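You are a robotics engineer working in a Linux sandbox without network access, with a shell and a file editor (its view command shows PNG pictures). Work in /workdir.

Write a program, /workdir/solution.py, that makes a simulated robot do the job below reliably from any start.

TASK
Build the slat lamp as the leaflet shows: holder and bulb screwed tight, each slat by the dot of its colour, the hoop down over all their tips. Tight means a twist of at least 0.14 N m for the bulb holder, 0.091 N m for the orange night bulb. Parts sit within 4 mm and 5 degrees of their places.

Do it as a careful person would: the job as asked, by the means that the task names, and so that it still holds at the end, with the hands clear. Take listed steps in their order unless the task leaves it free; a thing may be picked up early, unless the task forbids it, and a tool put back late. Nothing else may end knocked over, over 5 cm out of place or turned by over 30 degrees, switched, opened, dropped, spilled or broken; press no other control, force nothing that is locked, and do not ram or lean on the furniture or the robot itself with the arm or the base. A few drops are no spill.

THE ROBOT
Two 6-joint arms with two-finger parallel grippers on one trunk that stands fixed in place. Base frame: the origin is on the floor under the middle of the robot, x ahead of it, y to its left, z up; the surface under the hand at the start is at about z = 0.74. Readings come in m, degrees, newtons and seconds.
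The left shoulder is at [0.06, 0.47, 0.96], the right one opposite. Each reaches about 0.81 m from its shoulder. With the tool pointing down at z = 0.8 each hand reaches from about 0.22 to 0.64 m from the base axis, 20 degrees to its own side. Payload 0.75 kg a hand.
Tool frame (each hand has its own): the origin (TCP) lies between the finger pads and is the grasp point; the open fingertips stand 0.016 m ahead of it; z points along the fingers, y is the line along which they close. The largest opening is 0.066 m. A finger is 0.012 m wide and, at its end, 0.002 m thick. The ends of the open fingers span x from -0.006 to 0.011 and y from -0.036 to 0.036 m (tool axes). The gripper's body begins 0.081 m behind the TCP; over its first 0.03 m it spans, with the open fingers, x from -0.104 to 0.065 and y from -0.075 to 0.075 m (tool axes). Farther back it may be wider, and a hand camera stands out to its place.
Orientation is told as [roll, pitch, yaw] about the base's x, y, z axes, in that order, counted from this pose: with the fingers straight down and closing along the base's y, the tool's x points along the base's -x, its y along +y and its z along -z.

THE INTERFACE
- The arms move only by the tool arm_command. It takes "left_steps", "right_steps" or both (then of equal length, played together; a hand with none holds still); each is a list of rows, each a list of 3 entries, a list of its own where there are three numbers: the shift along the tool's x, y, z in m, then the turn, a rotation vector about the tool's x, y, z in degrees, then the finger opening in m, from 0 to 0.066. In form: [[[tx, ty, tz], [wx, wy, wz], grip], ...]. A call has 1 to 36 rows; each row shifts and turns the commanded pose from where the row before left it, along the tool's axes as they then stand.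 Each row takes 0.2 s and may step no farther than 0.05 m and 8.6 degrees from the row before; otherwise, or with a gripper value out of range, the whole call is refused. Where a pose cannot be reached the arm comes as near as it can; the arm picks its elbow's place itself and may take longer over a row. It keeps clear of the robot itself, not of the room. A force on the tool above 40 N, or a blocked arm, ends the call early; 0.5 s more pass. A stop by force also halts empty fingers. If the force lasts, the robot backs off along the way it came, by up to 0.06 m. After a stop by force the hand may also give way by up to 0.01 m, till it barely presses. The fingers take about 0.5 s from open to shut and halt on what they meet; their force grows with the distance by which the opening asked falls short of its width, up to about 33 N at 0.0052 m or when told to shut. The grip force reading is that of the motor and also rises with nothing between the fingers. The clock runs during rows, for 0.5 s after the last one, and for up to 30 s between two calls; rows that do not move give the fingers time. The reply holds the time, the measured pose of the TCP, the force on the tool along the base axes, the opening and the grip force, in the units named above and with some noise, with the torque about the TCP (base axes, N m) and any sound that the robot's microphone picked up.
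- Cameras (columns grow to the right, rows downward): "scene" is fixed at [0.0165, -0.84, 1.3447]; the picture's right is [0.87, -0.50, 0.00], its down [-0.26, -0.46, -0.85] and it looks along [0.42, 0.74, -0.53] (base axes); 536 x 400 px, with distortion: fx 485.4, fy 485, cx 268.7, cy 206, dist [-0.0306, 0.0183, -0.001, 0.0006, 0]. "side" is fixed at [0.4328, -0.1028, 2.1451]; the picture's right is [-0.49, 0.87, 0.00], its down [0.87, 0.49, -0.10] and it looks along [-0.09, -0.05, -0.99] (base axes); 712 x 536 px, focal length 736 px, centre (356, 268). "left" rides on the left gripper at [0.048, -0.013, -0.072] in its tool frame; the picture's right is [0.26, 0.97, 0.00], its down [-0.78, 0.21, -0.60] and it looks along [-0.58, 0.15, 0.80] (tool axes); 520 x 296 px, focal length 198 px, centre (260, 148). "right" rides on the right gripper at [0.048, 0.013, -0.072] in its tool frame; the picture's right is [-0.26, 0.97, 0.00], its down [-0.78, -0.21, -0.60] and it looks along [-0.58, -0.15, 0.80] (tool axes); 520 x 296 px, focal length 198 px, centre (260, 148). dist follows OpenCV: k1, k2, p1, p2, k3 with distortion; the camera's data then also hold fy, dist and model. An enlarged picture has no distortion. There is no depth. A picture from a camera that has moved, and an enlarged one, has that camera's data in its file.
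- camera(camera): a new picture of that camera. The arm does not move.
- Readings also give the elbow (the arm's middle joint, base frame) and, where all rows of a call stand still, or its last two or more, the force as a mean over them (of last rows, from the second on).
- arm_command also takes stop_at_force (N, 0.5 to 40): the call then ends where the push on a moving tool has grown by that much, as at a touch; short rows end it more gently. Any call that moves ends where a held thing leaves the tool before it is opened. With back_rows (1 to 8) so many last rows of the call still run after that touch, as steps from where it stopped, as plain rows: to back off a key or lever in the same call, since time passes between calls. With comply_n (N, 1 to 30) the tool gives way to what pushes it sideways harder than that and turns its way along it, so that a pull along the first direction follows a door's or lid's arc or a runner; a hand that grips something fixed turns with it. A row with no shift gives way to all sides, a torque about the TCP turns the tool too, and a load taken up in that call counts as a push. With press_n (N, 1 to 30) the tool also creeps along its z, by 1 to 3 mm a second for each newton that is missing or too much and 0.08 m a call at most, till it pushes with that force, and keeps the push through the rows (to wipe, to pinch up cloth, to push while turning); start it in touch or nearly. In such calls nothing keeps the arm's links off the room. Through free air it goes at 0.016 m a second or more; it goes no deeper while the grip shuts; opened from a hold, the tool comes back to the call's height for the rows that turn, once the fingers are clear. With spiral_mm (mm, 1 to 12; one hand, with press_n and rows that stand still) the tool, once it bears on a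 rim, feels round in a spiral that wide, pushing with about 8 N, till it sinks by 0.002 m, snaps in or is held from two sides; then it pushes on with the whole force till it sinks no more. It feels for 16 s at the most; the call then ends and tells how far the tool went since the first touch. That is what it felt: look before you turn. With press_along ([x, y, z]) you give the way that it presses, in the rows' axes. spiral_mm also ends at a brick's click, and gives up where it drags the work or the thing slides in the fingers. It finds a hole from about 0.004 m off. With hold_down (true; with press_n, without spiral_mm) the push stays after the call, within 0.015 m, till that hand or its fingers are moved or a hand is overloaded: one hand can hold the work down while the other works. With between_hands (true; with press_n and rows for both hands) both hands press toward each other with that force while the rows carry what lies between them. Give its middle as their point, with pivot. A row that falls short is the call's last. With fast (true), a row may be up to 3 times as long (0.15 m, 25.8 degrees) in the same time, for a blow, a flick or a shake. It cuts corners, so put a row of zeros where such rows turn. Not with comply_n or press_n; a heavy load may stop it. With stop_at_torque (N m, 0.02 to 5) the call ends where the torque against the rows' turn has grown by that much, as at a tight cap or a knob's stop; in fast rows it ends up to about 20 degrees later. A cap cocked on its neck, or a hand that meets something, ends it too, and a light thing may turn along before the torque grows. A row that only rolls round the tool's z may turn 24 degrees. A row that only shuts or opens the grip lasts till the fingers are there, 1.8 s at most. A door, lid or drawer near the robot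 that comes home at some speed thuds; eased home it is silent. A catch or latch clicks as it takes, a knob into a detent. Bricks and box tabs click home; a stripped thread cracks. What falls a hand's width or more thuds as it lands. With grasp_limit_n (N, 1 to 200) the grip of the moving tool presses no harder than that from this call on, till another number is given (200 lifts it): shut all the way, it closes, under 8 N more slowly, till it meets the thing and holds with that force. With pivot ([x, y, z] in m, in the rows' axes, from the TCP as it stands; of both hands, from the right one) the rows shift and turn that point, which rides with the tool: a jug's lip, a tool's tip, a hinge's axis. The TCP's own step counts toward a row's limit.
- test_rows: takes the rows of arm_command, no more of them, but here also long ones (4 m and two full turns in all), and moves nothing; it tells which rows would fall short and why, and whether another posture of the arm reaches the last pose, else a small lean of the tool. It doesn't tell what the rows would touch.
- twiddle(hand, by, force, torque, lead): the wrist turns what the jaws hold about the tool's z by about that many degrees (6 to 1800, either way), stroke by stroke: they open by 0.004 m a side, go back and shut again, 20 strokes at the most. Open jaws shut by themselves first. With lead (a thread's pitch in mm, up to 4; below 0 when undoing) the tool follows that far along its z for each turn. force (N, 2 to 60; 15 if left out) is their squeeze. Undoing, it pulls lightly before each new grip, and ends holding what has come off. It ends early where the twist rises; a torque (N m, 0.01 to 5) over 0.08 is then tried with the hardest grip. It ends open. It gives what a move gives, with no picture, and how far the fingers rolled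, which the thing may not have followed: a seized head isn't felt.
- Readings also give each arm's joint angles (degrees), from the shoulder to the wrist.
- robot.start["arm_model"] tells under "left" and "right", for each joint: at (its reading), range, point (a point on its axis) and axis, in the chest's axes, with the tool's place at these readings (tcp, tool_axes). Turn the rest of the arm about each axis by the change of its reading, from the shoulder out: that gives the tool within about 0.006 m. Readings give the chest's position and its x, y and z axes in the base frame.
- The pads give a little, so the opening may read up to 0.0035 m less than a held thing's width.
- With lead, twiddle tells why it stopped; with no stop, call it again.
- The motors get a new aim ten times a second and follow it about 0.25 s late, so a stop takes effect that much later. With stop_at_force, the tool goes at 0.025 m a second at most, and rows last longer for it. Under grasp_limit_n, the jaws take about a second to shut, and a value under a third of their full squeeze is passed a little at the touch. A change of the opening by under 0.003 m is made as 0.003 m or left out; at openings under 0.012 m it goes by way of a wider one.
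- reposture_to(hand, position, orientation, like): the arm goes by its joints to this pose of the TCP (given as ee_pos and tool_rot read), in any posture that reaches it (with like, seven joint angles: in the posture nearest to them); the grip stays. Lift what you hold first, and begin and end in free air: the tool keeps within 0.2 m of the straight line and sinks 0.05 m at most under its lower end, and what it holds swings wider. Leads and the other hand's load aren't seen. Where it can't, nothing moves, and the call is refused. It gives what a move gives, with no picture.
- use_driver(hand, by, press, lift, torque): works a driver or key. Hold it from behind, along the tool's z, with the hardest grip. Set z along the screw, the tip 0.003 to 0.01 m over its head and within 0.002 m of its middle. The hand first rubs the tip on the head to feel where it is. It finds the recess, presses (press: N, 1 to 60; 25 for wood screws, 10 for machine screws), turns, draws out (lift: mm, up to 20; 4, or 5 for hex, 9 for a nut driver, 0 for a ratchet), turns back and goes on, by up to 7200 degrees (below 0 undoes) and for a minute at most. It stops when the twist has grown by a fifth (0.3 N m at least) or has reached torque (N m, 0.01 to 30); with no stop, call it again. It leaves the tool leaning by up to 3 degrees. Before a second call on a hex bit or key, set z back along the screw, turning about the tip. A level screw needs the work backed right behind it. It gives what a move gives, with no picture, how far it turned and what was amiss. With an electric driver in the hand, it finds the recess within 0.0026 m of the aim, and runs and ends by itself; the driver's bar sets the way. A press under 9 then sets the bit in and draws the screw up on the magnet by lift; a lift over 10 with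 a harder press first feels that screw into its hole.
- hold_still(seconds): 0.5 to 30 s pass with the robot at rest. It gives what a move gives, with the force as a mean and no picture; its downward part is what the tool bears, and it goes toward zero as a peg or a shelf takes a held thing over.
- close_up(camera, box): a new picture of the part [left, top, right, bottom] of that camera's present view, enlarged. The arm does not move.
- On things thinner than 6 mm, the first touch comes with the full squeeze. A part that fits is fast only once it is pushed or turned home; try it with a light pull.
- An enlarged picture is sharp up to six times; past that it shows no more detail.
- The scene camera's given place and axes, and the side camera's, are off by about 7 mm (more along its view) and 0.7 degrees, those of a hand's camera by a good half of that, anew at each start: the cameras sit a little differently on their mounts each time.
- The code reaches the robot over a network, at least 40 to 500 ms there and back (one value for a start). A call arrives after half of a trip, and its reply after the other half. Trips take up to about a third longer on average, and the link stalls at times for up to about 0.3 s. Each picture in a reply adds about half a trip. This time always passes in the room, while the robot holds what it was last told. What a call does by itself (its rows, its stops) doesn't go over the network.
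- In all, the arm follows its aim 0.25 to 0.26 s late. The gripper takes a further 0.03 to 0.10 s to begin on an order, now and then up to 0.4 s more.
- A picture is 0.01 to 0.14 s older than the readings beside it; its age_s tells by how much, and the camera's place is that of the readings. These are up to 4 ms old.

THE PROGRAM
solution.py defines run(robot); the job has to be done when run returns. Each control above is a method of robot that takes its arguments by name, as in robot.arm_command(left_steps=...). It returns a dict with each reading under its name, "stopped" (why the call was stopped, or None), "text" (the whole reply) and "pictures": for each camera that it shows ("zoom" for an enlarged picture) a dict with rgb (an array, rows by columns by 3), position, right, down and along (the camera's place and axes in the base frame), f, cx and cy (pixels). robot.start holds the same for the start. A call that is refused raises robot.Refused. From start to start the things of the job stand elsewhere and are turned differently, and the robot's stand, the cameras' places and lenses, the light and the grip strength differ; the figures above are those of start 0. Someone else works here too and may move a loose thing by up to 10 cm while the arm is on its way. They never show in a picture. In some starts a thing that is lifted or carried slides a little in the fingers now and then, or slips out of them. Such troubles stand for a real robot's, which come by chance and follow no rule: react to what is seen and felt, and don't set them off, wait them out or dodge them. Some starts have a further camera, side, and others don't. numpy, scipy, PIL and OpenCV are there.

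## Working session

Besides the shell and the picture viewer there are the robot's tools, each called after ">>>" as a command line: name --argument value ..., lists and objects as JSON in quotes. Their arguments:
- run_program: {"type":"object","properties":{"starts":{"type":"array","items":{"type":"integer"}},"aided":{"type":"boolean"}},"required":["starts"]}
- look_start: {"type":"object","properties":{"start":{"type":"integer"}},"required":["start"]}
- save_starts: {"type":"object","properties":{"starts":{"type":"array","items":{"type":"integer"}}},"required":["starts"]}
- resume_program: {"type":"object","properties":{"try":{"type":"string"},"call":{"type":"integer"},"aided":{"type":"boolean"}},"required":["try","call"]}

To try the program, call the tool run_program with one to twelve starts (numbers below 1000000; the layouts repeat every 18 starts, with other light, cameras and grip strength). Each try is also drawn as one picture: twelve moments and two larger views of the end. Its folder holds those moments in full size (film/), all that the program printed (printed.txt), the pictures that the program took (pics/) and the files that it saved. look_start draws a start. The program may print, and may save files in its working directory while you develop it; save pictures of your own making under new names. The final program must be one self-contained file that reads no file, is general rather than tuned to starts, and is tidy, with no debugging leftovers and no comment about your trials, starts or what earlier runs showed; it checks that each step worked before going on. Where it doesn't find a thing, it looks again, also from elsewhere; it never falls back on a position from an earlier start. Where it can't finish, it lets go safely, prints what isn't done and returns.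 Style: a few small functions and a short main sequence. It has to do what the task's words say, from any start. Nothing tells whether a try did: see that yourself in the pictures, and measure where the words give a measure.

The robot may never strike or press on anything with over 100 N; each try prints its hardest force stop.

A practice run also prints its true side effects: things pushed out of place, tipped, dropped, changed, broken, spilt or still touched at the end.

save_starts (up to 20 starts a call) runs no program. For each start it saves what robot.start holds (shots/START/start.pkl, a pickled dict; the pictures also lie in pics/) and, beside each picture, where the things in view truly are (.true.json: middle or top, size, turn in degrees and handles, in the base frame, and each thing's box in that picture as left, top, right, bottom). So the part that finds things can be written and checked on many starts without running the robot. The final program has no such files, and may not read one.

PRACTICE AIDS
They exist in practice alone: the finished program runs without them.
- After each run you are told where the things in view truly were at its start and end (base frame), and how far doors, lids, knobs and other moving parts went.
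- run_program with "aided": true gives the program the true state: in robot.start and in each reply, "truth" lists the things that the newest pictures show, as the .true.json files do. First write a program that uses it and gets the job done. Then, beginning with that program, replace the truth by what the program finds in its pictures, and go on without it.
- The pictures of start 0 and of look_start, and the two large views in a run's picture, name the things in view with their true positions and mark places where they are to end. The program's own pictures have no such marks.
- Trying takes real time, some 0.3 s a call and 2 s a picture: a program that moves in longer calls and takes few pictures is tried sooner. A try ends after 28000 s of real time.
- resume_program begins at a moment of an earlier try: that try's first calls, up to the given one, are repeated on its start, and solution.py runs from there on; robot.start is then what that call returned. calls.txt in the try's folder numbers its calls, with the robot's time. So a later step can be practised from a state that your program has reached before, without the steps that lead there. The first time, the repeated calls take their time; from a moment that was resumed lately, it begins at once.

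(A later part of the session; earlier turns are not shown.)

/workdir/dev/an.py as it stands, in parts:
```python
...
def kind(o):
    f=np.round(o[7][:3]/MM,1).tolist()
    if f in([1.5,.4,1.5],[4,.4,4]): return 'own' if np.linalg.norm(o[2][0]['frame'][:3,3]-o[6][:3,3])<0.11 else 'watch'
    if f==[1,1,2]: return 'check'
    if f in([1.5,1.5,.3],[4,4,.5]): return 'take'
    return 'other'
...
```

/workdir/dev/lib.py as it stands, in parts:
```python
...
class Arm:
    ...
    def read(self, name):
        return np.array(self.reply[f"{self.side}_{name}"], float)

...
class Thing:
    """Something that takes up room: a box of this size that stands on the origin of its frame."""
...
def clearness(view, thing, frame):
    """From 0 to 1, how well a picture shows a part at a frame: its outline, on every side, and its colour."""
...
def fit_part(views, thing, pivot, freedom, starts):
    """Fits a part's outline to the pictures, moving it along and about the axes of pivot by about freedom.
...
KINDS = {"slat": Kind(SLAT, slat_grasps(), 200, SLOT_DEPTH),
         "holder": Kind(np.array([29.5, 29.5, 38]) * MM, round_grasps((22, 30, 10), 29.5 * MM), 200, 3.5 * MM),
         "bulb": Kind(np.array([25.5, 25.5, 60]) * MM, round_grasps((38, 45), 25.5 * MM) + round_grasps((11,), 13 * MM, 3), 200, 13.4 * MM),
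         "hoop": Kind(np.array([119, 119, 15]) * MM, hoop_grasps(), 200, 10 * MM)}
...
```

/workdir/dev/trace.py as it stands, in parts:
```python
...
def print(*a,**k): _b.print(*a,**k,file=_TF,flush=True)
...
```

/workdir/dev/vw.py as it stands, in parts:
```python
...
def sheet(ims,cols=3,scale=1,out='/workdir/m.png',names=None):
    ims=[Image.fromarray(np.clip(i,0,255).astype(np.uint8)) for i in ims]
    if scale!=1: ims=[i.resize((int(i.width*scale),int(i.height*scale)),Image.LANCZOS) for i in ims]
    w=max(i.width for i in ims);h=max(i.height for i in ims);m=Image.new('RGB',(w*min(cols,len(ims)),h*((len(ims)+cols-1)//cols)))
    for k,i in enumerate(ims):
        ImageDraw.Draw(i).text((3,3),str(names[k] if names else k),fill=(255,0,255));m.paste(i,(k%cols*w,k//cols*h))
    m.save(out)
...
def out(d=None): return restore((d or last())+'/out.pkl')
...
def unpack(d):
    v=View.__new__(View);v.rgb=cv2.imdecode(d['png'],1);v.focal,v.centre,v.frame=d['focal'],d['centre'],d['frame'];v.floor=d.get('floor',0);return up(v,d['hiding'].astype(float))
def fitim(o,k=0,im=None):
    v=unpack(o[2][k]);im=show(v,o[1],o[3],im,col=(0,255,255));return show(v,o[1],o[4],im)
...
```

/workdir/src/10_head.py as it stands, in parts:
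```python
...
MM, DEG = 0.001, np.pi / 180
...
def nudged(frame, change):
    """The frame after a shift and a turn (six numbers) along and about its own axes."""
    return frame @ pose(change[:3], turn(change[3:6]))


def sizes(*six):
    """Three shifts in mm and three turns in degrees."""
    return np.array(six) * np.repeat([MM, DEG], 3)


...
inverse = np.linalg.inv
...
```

>>> run_program --starts '[220,221,223,224,227,229]' --aided true

```text
start 220: the program ran to its end; ended at 1045 s after 495 calls; force stops 0; side effects: none; picture: runs/038_start220/film.png
truly, at the start (base frame, m): shade slat middle [0.374, -0.245, 0.813], turned -90.0 degrees; shade slat middle [0.328, 0.065, 0.813], turned -90.0 degrees; shade slat middle [0.466, -0.245, 0.813], turned -90.0 degrees; shade slat middle [0.512, 0.065, 0.813], turned -90.0 degrees; shade slat middle [0.42, 0.065, 0.813], turned -90.0 degrees; shade slat middle [0.512, -0.245, 0.813], turned -90.0 degrees; shade slat middle [0.558, 0.065, 0.813], turned -90.0 degrees; shade slat middle [0.328, -0.245, 0.813], turned -90.0 degrees; shade slat middle [0.558, -0.245, 0.813], turned -90.0 degrees; shade slat middle [0.466, 0.065, 0.813], turned -90.0 degrees; shade slat middle [0.374, 0.065, 0.813], turned -90.0 degrees; shade slat middle [0.42, -0.245, 0.813], turned -90.0 degrees; grooved hoop middle [0.407, 0.17, 0.758], turned 61.0 degrees; bulb holder middle [0.441, -0.315, 0.766], turned -32.0 degrees; orange night bulb middle [0.479, -0.366, 0.763], turned -73.0 degrees; slotted lamp base middle [0.455, -0.09, 0.771], turned -90.0 degrees
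truly, at the end (base frame, m): shade slat middle [0.408, -0.089, 0.827], turned -91.0 degrees; shade slat middle [0.456, -0.041, 0.827], turned 180.0 degrees; shade slat middle [0.432, -0.048, 0.827], turned -150.0 degrees; shade slat middle [0.497, -0.066, 0.827], turned -60.0 degrees; shade slat middle [0.481, -0.046, 0.827], turned 150.0 degrees; shade slat middle [0.414, -0.113, 0.827], turned -60.0 degrees; shade slat middle [0.432, -0.129, 0.827], turned -30.0 degrees; shade slat middle [0.453, -0.139, 0.828], turned 180.0 degrees; shade slat middle [0.473, -0.133, 0.842], turned -151.0 degrees; shade slat middle [0.498, -0.114, 0.827], turned -120.0 degrees; shade slat middle [0.504, -0.09, 0.827], turned -91.0 degrees; shade slat middle [0.415, -0.066, 0.827], turned -121.0 degrees; grooved hoop middle [0.407, 0.17, 0.758], turned 61.0 degrees; bulb holder middle [0.443, -0.312, 0.765], turned 55.0 degrees; orange night bulb middle [0.479, -0.366, 0.763], turned -73.0 degrees; slotted lamp base middle [0.456, -0.089, 0.771], turned -90.0 degrees

start 221: the program ran to its end; ended at 721 s after 272 calls; force stops 0; side effects: none; picture: runs/038_start221/film.png
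truly, at the start (base frame, m): shade slat middle [0.424, -0.345, 0.813], turned -90.0 degrees; shade slat middle [0.378, -0.035, 0.813], turned -90.0 degrees; shade slat middle [0.516, -0.345, 0.813], turned -90.0 degrees; shade slat middle [0.562, -0.035, 0.813], turned -90.0 degrees; shade slat middle [0.47, -0.035, 0.813], turned -90.0 degrees; shade slat middle [0.562, -0.345, 0.813], turned -90.0 degrees; shade slat middle [0.608, -0.035, 0.813], turned -90.0 degrees; shade slat middle [0.378, -0.345, 0.813], turned -90.0 degrees; shade slat middle [0.608, -0.345, 0.813], turned -90.0 degrees; shade slat middle [0.516, -0.035, 0.813], turned -90.0 degrees; shade slat middle [0.424, -0.035, 0.813], turned -90.0 degrees; shade slat middle [0.47, -0.345, 0.813], turned -90.0 degrees; grooved hoop middle [0.533, 0.185, 0.758], turned 121.0 degrees; bulb holder middle [0.483, -0.513, 0.766], turned 177.0 degrees; orange night bulb middle [0.576, -0.458, 0.763], turned 96.0 degrees; slotted lamp base middle [0.505, -0.19, 0.771], turned -90.0 degrees
truly, at the end (base frame, m): shade slat middle [0.424, -0.345, 0.813], turned -90.0 degrees; shade slat middle [0.378, -0.035, 0.813], turned -90.0 degrees; shade slat middle [0.516, -0.345, 0.813], turned -90.0 degrees; shade slat middle [0.562, -0.035, 0.813], turned -90.0 degrees; shade slat middle [0.47, -0.035, 0.813], turned -90.0 degrees; shade slat middle [0.562, -0.345, 0.813], turned -90.0 degrees; shade slat middle [0.514, -0.205, 0.79], turned 141.0 degrees; shade slat middle [0.378, -0.345, 0.813], turned -90.0 degrees; shade slat middle [0.608, -0.345, 0.813], turned -90.0 degrees; shade slat middle [0.516, -0.035, 0.813], turned -90.0 degrees; shade slat middle [0.424, -0.035, 0.813], turned -90.0 degrees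; shade slat middle [0.47, -0.345, 0.813], turned -90.0 degrees; grooved hoop middle [0.533, 0.185, 0.758], turned 121.0 degrees; bulb holder middle [0.483, -0.509, 0.765], turned 88.0 degrees; orange night bulb middle [0.576, -0.458, 0.763], turned 96.0 degrees; slotted lamp base middle [0.505, -0.19, 0.771], turned -90.0 degrees

CRASH Trouble('the slat does not get to its place')['run:1497', 'run:1449', 'bring:1319']

start 223: the program ran to its end; ended at 643 s after 249 calls; force stops 0; side effects: none; picture: runs/038_start223/film.png
truly, at the start (base frame, m): shade slat middle [0.324, -0.195, 0.813], turned -90.0 degrees; shade slat middle [0.278, 0.115, 0.813], turned -90.0 degrees; shade slat middle [0.416, -0.195, 0.813], turned -90.0 degrees; shade slat middle [0.462, 0.115, 0.813], turned -90.0 degrees; shade slat middle [0.37, 0.115, 0.813], turned -90.0 degrees; shade slat middle [0.462, -0.195, 0.813], turned -90.0 degrees; shade slat middle [0.508, 0.115, 0.813], turned -90.0 degrees; shade slat middle [0.278, -0.195, 0.813], turned -90.0 degrees; shade slat middle [0.508, -0.195, 0.813], turned -90.0 degrees; shade slat middle [0.416, 0.115, 0.813], turned -90.0 degrees; shade slat middle [0.324, 0.115, 0.813], turned -90.0 degrees; shade slat middle [0.37, -0.195, 0.813], turned -90.0 degrees; grooved hoop middle [0.38, 0.221, 0.758], turned 167.0 degrees; bulb holder middle [0.376, -0.287, 0.766], turned 123.0 degrees; orange night bulb middle [0.439, -0.309, 0.763], turned 139.0 degrees; slotted lamp base middle [0.405, -0.04, 0.771], turned -90.0 degrees
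truly, at the end (base frame, m): shade slat middle [0.324, -0.195, 0.813], turned -90.0 degrees; shade slat middle [0.449, -0.129, 0.762], turned -45.0 degrees; shade slat middle [0.416, -0.195, 0.813], turned -90.0 degrees; shade slat middle [0.446, -0.016, 0.827], turned -60.0 degrees; shade slat middle [0.37, 0.115, 0.813], turned -90.0 degrees; shade slat middle [0.462, -0.195, 0.813], turned -90.0 degrees; shade slat middle [0.508, 0.115, 0.813], turned -90.0 degrees; shade slat middle [0.278, -0.195, 0.813], turned -90.0 degrees; shade slat middle [0.508, -0.195, 0.813], turned -90.0 degrees; shade slat middle [0.416, 0.115, 0.813], turned -90.0 degrees; shade slat middle [0.453, -0.04, 0.827], turned -90.0 degrees; shade slat middle [0.37, -0.195, 0.813], turned -90.0 degrees; grooved hoop middle [0.38, 0.221, 0.758], turned 167.0 degrees; bulb holder middle [0.379, -0.285, 0.766], turned 36.0 degrees; orange night bulb middle [0.439, -0.309, 0.763], turned 139.0 degrees; slotted lamp base middle [0.405, -0.04, 0.771], turned -90.0 degrees

CRASH Trouble('the yellow slat is nowhere to be seen')['bring:1315', 'recover:1273', 'locate:1433', 'locate:1140']

start 224: the program ran to its end; ended at 551 s after 200 calls; force stops 0; side effects: none; picture: runs/038_start224/film.png
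truly, at the start (base frame, m): shade slat middle [0.324, -0.195, 0.813], turned -90.0 degrees; shade slat middle [0.278, 0.115, 0.813], turned -90.0 degrees; shade slat middle [0.416, -0.195, 0.813], turned -90.0 degrees; shade slat middle [0.462, 0.115, 0.813], turned -90.0 degrees; shade slat middle [0.37, 0.115, 0.813], turned -90.0 degrees; shade slat middle [0.462, -0.195, 0.813], turned -90.0 degrees; shade slat middle [0.508, 0.115, 0.813], turned -90.0 degrees; shade slat middle [0.278, -0.195, 0.813], turned -90.0 degrees; shade slat middle [0.508, -0.195, 0.813], turned -90.0 degrees; shade slat middle [0.416, 0.115, 0.813], turned -90.0 degrees; shade slat middle [0.324, 0.115, 0.813], turned -90.0 degrees; shade slat middle [0.37, -0.195, 0.813], turned -90.0 degrees; grooved hoop middle [0.377, 0.267, 0.758], turned -79.0 degrees; bulb holder middle [0.403, -0.249, 0.766], turned 61.0 degrees; orange night bulb middle [0.438, -0.412, 0.763], turned -140.0 degrees; slotted lamp base middle [0.405, -0.04, 0.771], turned -90.0 degrees
truly, at the end (base frame, m): shade slat middle [0.324, -0.195, 0.813], turned -90.0 degrees; shade slat middle [0.278, 0.115, 0.813], turned -90.0 degrees; shade slat middle [0.416, -0.195, 0.813], turned -90.0 degrees; shade slat middle [0.462, 0.115, 0.813], turned -90.0 degrees; shade slat middle [0.37, 0.115, 0.813], turned -90.0 degrees; shade slat middle [0.462, -0.195, 0.813], turned -90.0 degrees; shade slat middle [0.508, 0.115, 0.813], turned -90.0 degrees; shade slat middle [0.278, -0.195, 0.813], turned -90.0 degrees; shade slat middle [0.508, -0.195, 0.813], turned -90.0 degrees; shade slat middle [0.416, 0.115, 0.813], turned -90.0 degrees; shade slat middle [0.497, -0.099, 0.753], turned -176.0 degrees;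 shade slat middle [0.37, -0.195, 0.813], turned -90.0 degrees; grooved hoop middle [0.377, 0.267, 0.758], turned -79.0 degrees; bulb holder middle [0.407, -0.251, 0.765], turned -26.0 degrees; orange night bulb middle [0.438, -0.412, 0.763], turned -140.0 degrees; slotted lamp base middle [0.405, -0.04, 0.771], turned -90.0 degrees

CRASH Trouble('the green slat is nowhere to be seen')['bring:1315', 'recover:1273', 'locate:1433', 'locate:1140']

start 227: the program ran to its end; ended at 763 s after 418 calls; force stops 0; side effects: none; picture: runs/038_start227/film.png
truly, at the start (base frame, m): shade slat middle [0.324, -0.395, 0.813], turned -90.0 degrees; shade slat middle [0.278, -0.085, 0.813], turned -90.0 degrees; shade slat middle [0.416, -0.395, 0.813], turned -90.0 degrees; shade slat middle [0.462, -0.085, 0.813], turned -90.0 degrees; shade slat middle [0.37, -0.085, 0.813], turned -90.0 degrees; shade slat middle [0.462, -0.395, 0.813], turned -90.0 degrees; shade slat middle [0.508, -0.085, 0.813], turned -90.0 degrees; shade slat middle [0.278, -0.395, 0.813], turned -90.0 degrees; shade slat middle [0.508, -0.395, 0.813], turned -90.0 degrees; shade slat middle [0.416, -0.085, 0.813], turned -90.0 degrees; shade slat middle [0.324, -0.085, 0.813], turned -90.0 degrees; shade slat middle [0.37, -0.395, 0.813], turned -90.0 degrees; grooved hoop middle [0.418, 0.038, 0.758], turned -88.0 degrees; bulb holder middle [0.399, -0.492, 0.766], turned 132.0 degrees; orange night bulb middle [0.42, -0.658, 0.752], turned 44.0 degrees; slotted lamp base middle [0.405, -0.24, 0.771], turned -90.0 degrees
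truly, at the end (base frame, m): shade slat middle [0.357, -0.24, 0.827], turned -91.0 degrees; shade slat middle [0.445, -0.263, 0.827], turned -120.0 degrees; shade slat middle [0.381, -0.281, 0.827], turned 150.0 degrees; shade slat middle [0.365, -0.217, 0.827], turned -120.0 degrees; shade slat middle [0.429, -0.281, 0.827], turned -150.0 degrees; shade slat middle [0.363, -0.264, 0.827], turned -60.0 degrees; shade slat middle [0.451, -0.24, 0.827], turned -90.0 degrees; shade slat middle [0.447, -0.216, 0.827], turned -60.0 degrees; shade slat middle [0.428, -0.2, 0.827], turned 150.0 degrees; shade slat middle [0.405, -0.194, 0.827], turned 180.0 degrees; shade slat middle [0.381, -0.198, 0.827], turned -150.0 degrees; shade slat middle [0.405, -0.29, 0.827], turned 180.0 degrees; grooved hoop middle [0.418, 0.038, 0.758], turned -88.0 degrees; bulb holder middle [0.402, -0.489, 0.765], turned 45.0 degrees; orange night bulb middle [0.42, -0.658, 0.752], turned 44.0 degrees; slotted lamp base middle [0.405, -0.24, 0.771], turned -90.0 degrees

start 229: the program ran to its end; ended at 935 s after 463 calls; force stops 0; side effects: none; picture: runs/038_start229/film.png
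truly, at the start (base frame, m): shade slat middle [0.324, -0.245, 0.813], turned -90.0 degrees; shade slat middle [0.278, 0.065, 0.813], turned -90.0 degrees; shade slat middle [0.416, -0.245, 0.813], turned -90.0 degrees; shade slat middle [0.462, 0.065, 0.813], turned -90.0 degrees; shade slat middle [0.37, 0.065, 0.813], turned -90.0 degrees; shade slat middle [0.462, -0.245, 0.813], turned -90.0 degrees; shade slat middle [0.508, 0.065, 0.813], turned -90.0 degrees; shade slat middle [0.278, -0.245, 0.813], turned -90.0 degrees; shade slat middle [0.508, -0.245, 0.813], turned -90.0 degrees; shade slat middle [0.416, 0.065, 0.813], turned -90.0 degrees; shade slat middle [0.324, 0.065, 0.813], turned -90.0 degrees; shade slat middle [0.37, -0.245, 0.813], turned -90.0 degrees; grooved hoop middle [0.416, 0.165, 0.758], turned -94.0 degrees; bulb holder middle [0.386, -0.34, 0.766], turned 173.0 degrees; orange night bulb middle [0.493, -0.379, 0.763], turned -11.0 degrees; slotted lamp base middle [0.405, -0.09, 0.771], turned -90.0 degrees
truly, at the end (base frame, m): shade slat middle [0.429, -0.048, 0.827], turned 150.0 degrees; shade slat middle [0.362, -0.115, 0.827], turned 120.0 degrees; shade slat middle [0.453, -0.09, 0.827], turned -90.0 degrees; shade slat middle [0.447, -0.066, 0.827], turned -59.0 degrees; shade slat middle [0.357, -0.09, 0.827], turned -89.0 degrees; shade slat middle [0.405, -0.044, 0.827], turned -180.0 degrees; shade slat middle [0.381, -0.131, 0.827], turned -30.0 degrees; shade slat middle [0.405, -0.14, 0.827], turned -180.0 degrees; shade slat middle [0.429, -0.131, 0.827], turned -150.0 degrees; shade slat middle [0.448, -0.115, 0.827], turned -120.0 degrees; shade slat middle [0.382, -0.05, 0.827], turned -150.0 degrees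; shade slat middle [0.363, -0.066, 0.827], turned -121.0 degrees; grooved hoop middle [0.416, 0.165, 0.758], turned -94.0 degrees; bulb holder middle [0.386, -0.336, 0.765], turned 84.0 degrees; orange night bulb middle [0.493, -0.379, 0.763], turned -11.0 degrees; slotted lamp base middle [0.405, -0.09, 0.771], turned -90.0 degrees
```

```bash
cd /workdir/dev; cat > pr.py <<'E'
import re,glob,sys,numpy as np
def parse(f):
    t=open(f).read();R=[];cur=None;mode=None;n=0;F=''
    for l in t.split('\n'):
        if l.startswith('F '): F=l.split()[1]
        m=re.match(r'@(\d+) take (\w+) (\w*) \[(.*?)\] (\w) cost (\d+) lean (-?\d+) w(\d+) ->\[(.*?)\]',l)
        if m: cur=m.groups();n=0
        if l.startswith('    own'): mode='own'
        if l.startswith('    watch'): mode='watch'
        m=re.match(r'    low (\S+) (.*) rot \[(.*?)\] \[(.*?)\](.*)',l)
        if m:
            n+=1
            R.append(dict(call=int(cur[0]),name=cur[1],src=cur[3],arm=cur[4],lean=int(cur[6]),w=int(cur[7]),tg=cur[8],mode=mode,n=n,end=float(m.group(1)),F=F,wig=m.group(2).count('~'),rot=m.group(3),rest=m.group(5),
               zs=' '.join(s if s=='~' else f"{float(s.split()[2]):.0f}" for s in re.findall(r'~|(?<=\[)[^\]]*',m.group(2)))))
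    return R
if __name__=='__main__':
  for f in sorted(glob.glob(f'/workdir/runs/{sys.argv[1]}*/trace.txt')):
    R=parse(f);s=f.split('/')[-2][-3:]+' '
    for r in R:
        if r['n']==1: s+=f"; {r['name'][0]}{r['arm']}{r['lean']}"+(f"F{r['F']}" if r['F'] else '')+('' if r['w'] in(3,30,26,22) else f"w{r['w']}")
        s+=f" {r['mode'][0]}{r['end']:.0f}{'~'*r['wig']}{'?' if 'not show where' in r['rest'] else ''}"
    print(s)
E
python3 pr.py 038; for s in 221 223 224; do grep -B4 -m1 "not show where" ../runs/038_start$s/trace.txt | cut -c1-330; done
```

```text
220 ; sr15F200 o17~~ o19~~ w14~~ o-1; sl35F6 w-3~; sr35F2.5 w-1; sr30F200 w-0; sr10F6 o0; sr5F2.5 o2~~; sl50F200 w-2; sr0F6 o-0; sr5F2.5 o-1~; sr5F200 o-0; sr5F6 o0; sr5F2.5 o0
221 ; sr45F2.5w18 w-2~~?
223 ; sr20F200 o0~; sl15F6 o0; sr15F2.5 o-4~~?
224 ; sr20F2.5 w1~?
227 ; sr5F6 o-0; sr-5F2.5 o0; sr5F200 o1; sr5F6 o-2; sr5F2.5 o-6; sr5F200 o0; sr5F6 o1; sr5F2.5 o-2; sr5F200 o0; sr5F6 o9~~ o-1; sr5F2.5 o-0; sr5F200 o0
229 ; sr5F6 o-0; sl25F2.5 w-0; sr25F200 w13~~ w17~~ w0; sr5F6 o-5; sr5F2.5 o-0; sr10F200 o0; sl35F6 w1; sr0F2.5 o-0; sr5F200 o1; sr5F6 o0; sr15F2.5 o-1~; sr5F200 o2
F 2.5
@84 take slat green [103 155 33] r cost 33 lean 45 w18 ->[48 0 -16] #12 c0.92 [-0.1 0.4 0.2 0.1 0.3 -0.3]
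    desc True [-0.7 -3.5 14.4][-0.0 1.0 17.3][-1.8 0.1 3.1][-0.3 -0.0 2.5][-0.1 0.4 -0.2] w16.7 lamp [0.0 0.0 0.0 0.0 0.0 0.0]
    watch dots7/0.1 #13 c0.90 [-0.4 -2.3 0.7 -1.8 0.2 -0.1]
    low -2.4 [-3.6 -2.2 24.2][0.2 0.7 23.2][0.1 -0.4 20.3][3.7 1.1 16.8][4.5 1.5 16.7]~[0.2 3.0 6.6][2.7 4.3 5.4]~[1.3 2.1 -2.4] rot [0.6 0.6 -0.2] [0.2 0.5 -0.5] #14 c0.01 [0.0 0.0 0.0 0.0 0.0 -0.0]Trying again: the slat does not show where it was put.
F 2.5
@143 take slat yellow [-129 154 32] r cost 9 lean 15 w3 ->[42 -24 -16] #18 c0.89 [-0.7 -1.3 0.0 -0.6 0.1 0.3]
    desc True [-0.2 0.3 24.1][-0.7 -0.4 8.0][-0.3 0.4 8.9][1.0 0.5 2.7][0.4 0.6 1.2] w2.1 dots2/0.0 lamp [0.2 0.1 -0.0 -0.0 -0.0 0.0]
    own #19 c0.87 [0.2 0.2 0.5 0.1 -0.3 0.3]
    low -4.5 [-1.0 -0.8 23.6][-0.5 -0.2 23.2][0.5 0.4 20.4][2.4 2.4 16.2][1.4 1.4 12.3][2.2 2.1 10.9]~[-0.7 -0.3 3.9][1.6 2.3 2.5]~[-1.5 0.4 -4.5] rot [0.3 0.4 0.1] [0.1 0.4 -0.0] #20 c0.03 [0.0 0.0 0.0 0.0 -0.0 -0.0]Trying again: the slat does not show where it was put.
F 2.5
@88 take slat green [-85 152 33] r cost 12 lean 20 w3 ->[48 0 -16] #12 c0.84 [0.3 -2.5 0.1 -0.5 0.6 1.2]
    desc True [0.1 0.9 20.1][-0.2 0.7 13.0][0.2 -0.6 1.7][0.2 -0.7 1.3] w2.2 dots4/0.1 lamp [0.6 -0.4 -0.2 0.0 -0.0 0.0]
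    watch route 7s dots7/0.1 route 6s #13 c0.86 [-1.8 1.4 -3.6 0.6 0.5 -0.0]
    low 1.4 [-0.1 -0.8 23.0][-0.2 -0.8 23.3][1.7 1.8 23.3][-0.9 -0.7 17.1][-0.9 -0.7 17.3][-0.0 0.2 17.5][1.1 1.4 15.4][1.5 1.7 12.0][1.3 3.3 9.8][0.9 2.6 6.7][1.3 2.9 5.4]~[-1.9 0.5 1.4][0.2 2.7 1.6] rot [-0.3 -0.2 0.3] [-1.0 -0.8 0.0] #14 c0.00 [0.0 0.0 0.0 0.0 -0.0 0.0]Trying again: the slat does not show where it was put.
```

```bash
cd /workdir/dev; grep -m1 -A10 "F 200" ../runs/038_start220/trace.txt | cut -c1-330; echo;  grep -m1 -A8 "F 200" ../runs/038_start229/trace.txt | cut -c1-330; echo; grep -h -A4 "F 200" ../runs/038_start22[079]/trace.txt | grep low | grep -v "~" | cut -c1-260; grep -h -o "dots[0-9]*/[0-9.]* lamp \[[^]]*\]" ../runs/038_start22[09]/trace.txt | tr '\n' ' '
```

```text
F 200
@87 take slat green [-83 155 33] r cost 9 lean 15 w3 ->[48 0 -16] #12 c0.86 [-0.9 0.0 0.0 -0.2 -0.2 0.9]
    desc True [-1.2 0.2 20.3][0.3 -0.9 10.8][0.3 0.3 8.5][0.4 0.3 1.4] w2.1 dots4/0.0 lamp [-0.4 0.1 0.0 -0.0 0.0 0.0]
    own #13 c0.87 [-0.2 0.3 0.5 0.1 -0.0 0.5]
    low 17.0 [-0.1 -0.1 25.7][0.9 0.9 24.7][-0.4 -0.4 19.2][-0.1 -0.4 14.7][0.3 -0.2 12.9][0.5 -0.2 11.6]~[2.5 1.6 13.1][2.3 1.6 13.1]~[3.2 3.3 17.0][1.4 1.3 19.4] rot [-0.1 0.0 0.1] [-1.0 -0.5 0.2]Trying again: the slat did not go all the way down.
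 dots3/0.0 lamp [-0.1 0.3 -0.1 0.0 -0.0 0.1]
    own #14 c0.87 [-1.4 0.5 0.1 0.2 0.8 -0.0]
    low 18.7 [0.3 -0.4 25.2][-0.3 -0.5 23.8][0.2 0.9 20.5][0.7 0.6 20.9][-0.2 -0.7 18.2][0.4 0.0 14.9][-0.2 -0.1 11.3][-0.0 0.1 7.5][0.1 0.3 4.9][-0.0 0.0 2.7][-0.0 0.3 1.4]~[1.5 3.5 7.4][0.2 2.6 10.9]~[3.7 2.6 18.7][2.5 2.5 28.0] rot [-0.2 0.2 -0.1] [-1.2 -1.0 0.3]Trying again: the slat did not go all the way down.
 dots3/0.0 lamp [0.7 0.1 0.0 0.0 -0.0 0.2]
    watch dots8/0.1 route 4s #15 c0.87 [-2.7 1.2 -5.1 0.6 1.6 -0.1]
    low 14.1 [-1.2 -0.5 24.2][-0.2 -0.4 24.0][1.1 0.3 22.1][-0.1 -0.4 18.1][-0.7 -0.3 13.2][0.6 1.4 12.5]~[1.0 3.1 14.1][0.9 3.0 14.1]~[0.1 3.3 14.1][-0.0 3.3 14.2] rot [-0.0 -0.1 -0.5] [-0.8 -0.6 -0.8]Trying again: the slat did not go all the way down.

F 200
@140 take slat yellow [9 155 33] r cost 14 lean 25 w3 ->[42 -24 -16] #18 c0.88 [0.3 -1.3 0.0 -0.6 0.1 0.2]
    desc True [0.8 1.1 22.5][-1.9 0.5 12.1][-0.2 -1.2 2.3][0.7 -0.4 0.3] w2.0 dots1/0.0 lamp [-0.4 -0.1 0.0 -0.0 0.0 0.1]
    watch dots5/0.2 #19 c0.90 [-0.5 0.8 -2.7 0.4 -0.1 0.1]
    low 13.1 [-3.4 -1.6 23.0][0.7 -0.2 22.4][0.6 -0.2 20.9][2.0 1.9 15.4][2.7 2.3 13.5][3.5 3.5 13.4]~[4.2 5.8 13.3][3.9 5.9 13.3]~[3.4 5.2 13.1][3.3 5.3 13.1] rot [0.6 0.4 0.1] [0.1 -0.8 -0.1]Trying again: the slat did not go all the way down.
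 dots1/0.0 lamp [0.1 0.2 0.1 0.0 -0.0 0.0]
    watch dots7/0.2 #20 c0.90 [-0.8 -1.5 4.4 -0.7 0.5 -0.1]
    low 17.1 [-4.1 -0.3 24.1][1.1 -0.1 22.0][0.9 -0.2 20.7][3.0 2.7 17.6][3.5 3.3 17.5]~[3.5 5.5 17.2][3.4 5.5 17.2]~[3.7 5.4 17.1][3.6 5.2 17.0] rot [-0.1 0.5 -0.1] [-0.4 -0.8 -0.2]Trying again: the slat did not go all the way down.
 dots1/0.0 lamp [0.2 -0.1 -0.0 -0.0 0.0 -0.0]

    low -0.4 [0.7 -1.7 24.2][0.7 0.3 23.2][0.6 0.7 22.9][-0.4 -0.0 19.7][0.4 1.1 15.1][0.3 0.8 10.8][0.3 0.9 7.0][-0.3 0.5 2.4][0.2 0.8 -0.4] rot [-0.2 -0.1 -0.4] [-0.2 -0.1 -0.3] #26 c0.86 [0.0 0.7 0.1 -1.8 -0.2 0.2]
    low -2.2 [-1.2 2.5 18.8][1.1 -2.2 29.8][1.0 -1.5 24.1][-0.5 -0.0 19.1][0.4 -1.2 15.8][0.6 -1.1 12.3][1.1 -0.4 7.1][0.9 -0.2 2.1][1.2 -0.1 -2.2] rot [0.3 0.2 0.4] [0.6 0.4 0.5] #35 c0.89 [0.2 -0.1 -0.3 1.3 0.5 -0.6]
    low -0.1 [0.2 0.8 25.6][1.6 1.2 22.9][-0.1 0.0 20.8][-0.5 -0.2 12.5][-0.6 -0.2 6.9][-0.4 -0.2 2.5][0.4 1.1 -0.1] rot [0.2 0.3 -0.2] [-0.1 -0.6 -0.4] #44 c0.86 [-0.1 0.2 1.6 1.0 -0.3 0.6]
@139 take slat yellow [-128 154 32] r cost 11 lean 5 w3 ->[42 -24 -16] #18 c0.89 [0.2 1.0 0.0 0.5 -0.0 0.1]
    low 0.7 [2.9 0.4 28.4][0.2 -0.0 22.6][-0.1 -0.1 20.7][-0.0 0.4 14.7][0.5 0.2 10.5][0.4 0.0 7.0][0.6 0.1 3.5][1.3 0.6 0.7][2.7 1.5 0.1] rot [0.5 0.4 0.2] [1.9 2.3 -0.0] #20 c0.87 [0.2 0.1 0.3 2.0 0.1 0.8]
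    low 0.4 [1.7 -0.5 28.1][0.4 0.8 25.2][-0.6 -0.0 20.4][-0.2 0.3 14.8][-0.2 0.1 10.5][-0.1 0.0 4.1][2.4 1.8 0.4] rot [0.0 -0.8 0.2] [0.5 -2.7 0.2] #29 c0.84 [-0.1 -0.0 0.5 -0.1 -0.2 0.7]
    low 0.5 [-2.0 -1.2 23.9][-0.4 -0.5 23.2][1.2 0.4 21.3][1.5 0.8 20.1][0.2 0.3 18.3][-0.6 -0.2 13.2][-0.8 -0.0 7.6][-0.1 0.0 2.9][1.3 1.0 0.5] rot [0.1 0.8 -0.2] [0.1 -0.1 -0.1] #38 c0.88 [-0.0 0.0 0.6 0.1 -0.1 0.3]
@391 take slat yellow [58 -155 33] r cost 9 lean 5 w3 ->[-42 -24 -16] #46 c0.86 [-0.4 -1.4 -0.0 -2.3 -0.1 -0.4]
    low 0.5 [-1.2 0.0 24.5][1.1 -0.1 23.2][0.9 1.8 21.0][-0.3 -0.2 18.9][1.4 0.4 15.8][0.7 0.2 11.6][0.6 0.2 7.1][0.6 0.4 2.7][2.2 0.8 0.5] rot [0.1 0.0 -0.0] [-0.5 0.2 -0.3] #48 c0.84 [-0.0 0.2 0.8 -0.1 0.1 0.8]
@140 take slat yellow [9 155 33] r cost 14 lean 25 w3 ->[42 -24 -16] #18 c0.88 [0.3 -1.3 0.0 -0.6 0.1 0.2]
    low 0.2 [2.8 -0.4 25.8][1.1 2.3 25.4][0.2 0.1 19.6][0.1 0.2 13.6][-0.2 -0.5 7.8][-0.1 -0.4 1.8][0.8 1.1 0.2] rot [0.4 0.2 0.6] [-0.0 0.8 0.7] #31 c0.85 [0.0 -0.4 0.7 -1.5 0.1 0.6]
    low 1.2 [0.2 1.4 25.8][-0.1 0.4 23.2][0.1 -0.1 21.6][0.5 0.0 19.1][-0.3 0.5 14.0][-1.0 0.1 8.7][-0.6 0.7 4.7][-0.7 0.6 1.2][1.3 2.2 0.3] rot [0.2 -0.2 0.1] [0.7 -2.0 0.1] #40 c0.87 [-0.0 0.3 0.6 -0.1 -0.0 0.7]
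@435 take slat yellow [-129 155 33] r cost 10 lean 5 w3 ->[-42 -24 -16] #47 c0.88 [-0.7 -2.6 -0.0 -1.7 -0.1 0.2]
    low 1.9 [0.7 0.0 26.4][-0.1 0.0 23.6][0.2 0.4 21.2][-0.1 -0.1 13.9][0.4 0.8 10.0][0.3 0.5 5.4][0.0 0.5 1.9][1.5 1.4 0.6] rot [0.4 0.0 0.1] [2.2 0.6 0.1] #49 c0.89 [-0.0 0.2 0.4 1.7 -0.0 -0.0]
dots4/0.0 lamp [-0.4 0.1 0.0 -0.0 0.0 0.0] dots3/0.0 lamp [-0.1 0.3 -0.1 0.0 -0.0 0.1] dots3/0.0 lamp [0.7 0.1 0.0 0.0 -0.0 0.2] dots3/0.0 lamp [-0.1 -0.1 -0.1 -0.0 0.0 -0.1] dots2/0.0 lamp [0.3 0.1 0.1 0.0 -0.0 -0.0] dots1/0.0 lamp [-0.3 -0.1 0.0 -0.0 0.0 0.0] dots3/0.0 lamp [0.7 -0.3 0.0 0.0 0.0 0.0] dots4/0.0 lamp [-0.5 0.2 0.2 0.0 0.0 -0.1] dots6/0.0 lamp [0.0 -0.1 0.0 -0.0 -0.0 0.0] dots3/0.0 lamp [0.6 0.5 -0.2 0.0 -0.0 -0.3] dots2/0.0 lamp [-0.2 -0.3 -0.1 0.0 0.0 -0.0] dots2/0.0 lamp [-0.2 0.1 0.3 0.0 0.0 0.0] dots3/0.1 lamp [0.3 -0.4 -0.3 -0.0 -0.0 -0.2] dots1/0.0 lamp [0.3 0.1 0.1 0.0 0.0 0.0] dots5/0.1 lamp [-0.2 0.1 0.3 -0.0 0.0 0.1] dots2/0.0 lamp [0.3 0.1 -0.3 0.0 -0.0 -0.1] dots1/0.0 lamp [-0.4 -0.1 0.0 -0.0 0.0 0.1] dots1/0.0 lamp [0.1 0.2 0.1 0.0 -0.0 0.0] dots1/0.0 lamp [0.2 -0.1 -0.0 -0.0 0.0 -0.0] dots5/0.0 lamp [-0.0 0.0 0.1 0.0 0.0 0.1] dots5/0.1 lamp [0.2 0.0 0.2 -0.0 0.0 -0.1] dots3/0.0 lamp [-0.0 -0.2 -0.1 -0.0 -0.0 0.0] dots1/0.0 lamp [0.5 0.2 -0.1 0.0 -0.0 0.1] dots1/0.0 lamp [-0.2 -0.3 -0.1 0.0 0.0 -0.0] dots3/0.1 lamp [-0.6 0.1 0.0 -0.0 0.0 -0.1] dots2/0.0 lamp [0.2 0.2 -0.1 0.0 -0.0 0.0] 
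```

```bash
cd /workdir/dev; rm -f ../m.png; grep -B3 "low 1.[0-9] .*~.*~" ../runs/038_start220/trace.txt | tail -3 | cut -c1-420; cat > q.py <<'E'
from an import *
ims=[];names=[]
for s,ids in ((200,(37,41,45,34)),(205,None),(207,None),(210,None)):
    O=out(f'/workdir/runs/037_start{s}')
    for i in ids or [i for i,o in enumerate(O) if o[1]=='bulb' and kind(o)=='watch'][:2]:
        o=list(O[i]);v=unpack(o[2][0]);th=Thing('bulb',o[3],KINDS['bulb'].size,'orange')
        sc=[]
        for a in np.arange(-16,17,2):
            F=nudged(o[6],np.r_[0,0,0,0,a*DEG,0])@inverse(o[6])@o[3];th.frame=F
            lib.CLEAR=0;c=fit_part([v],th,o[6],sizes(1.5,.4,1.5,.6,2.5,.6),1);th.colour=None;c2=clearness(v,th,th.frame);th.colour='orange';sc.append((c2,c,a,th.frame))
        b=max(sc,key=lambda x:x[0]);o[4]=b[3]
        ims.append(fitim(o));names.append(f'{s} #{i} c{o[5]:.2f} -> {b[0]:.2f} {b[1]:.2f} {b[2]}')
sheet(ims,3,1.1,names=names)
E
python3 q.py
```

```text
(no output)
```

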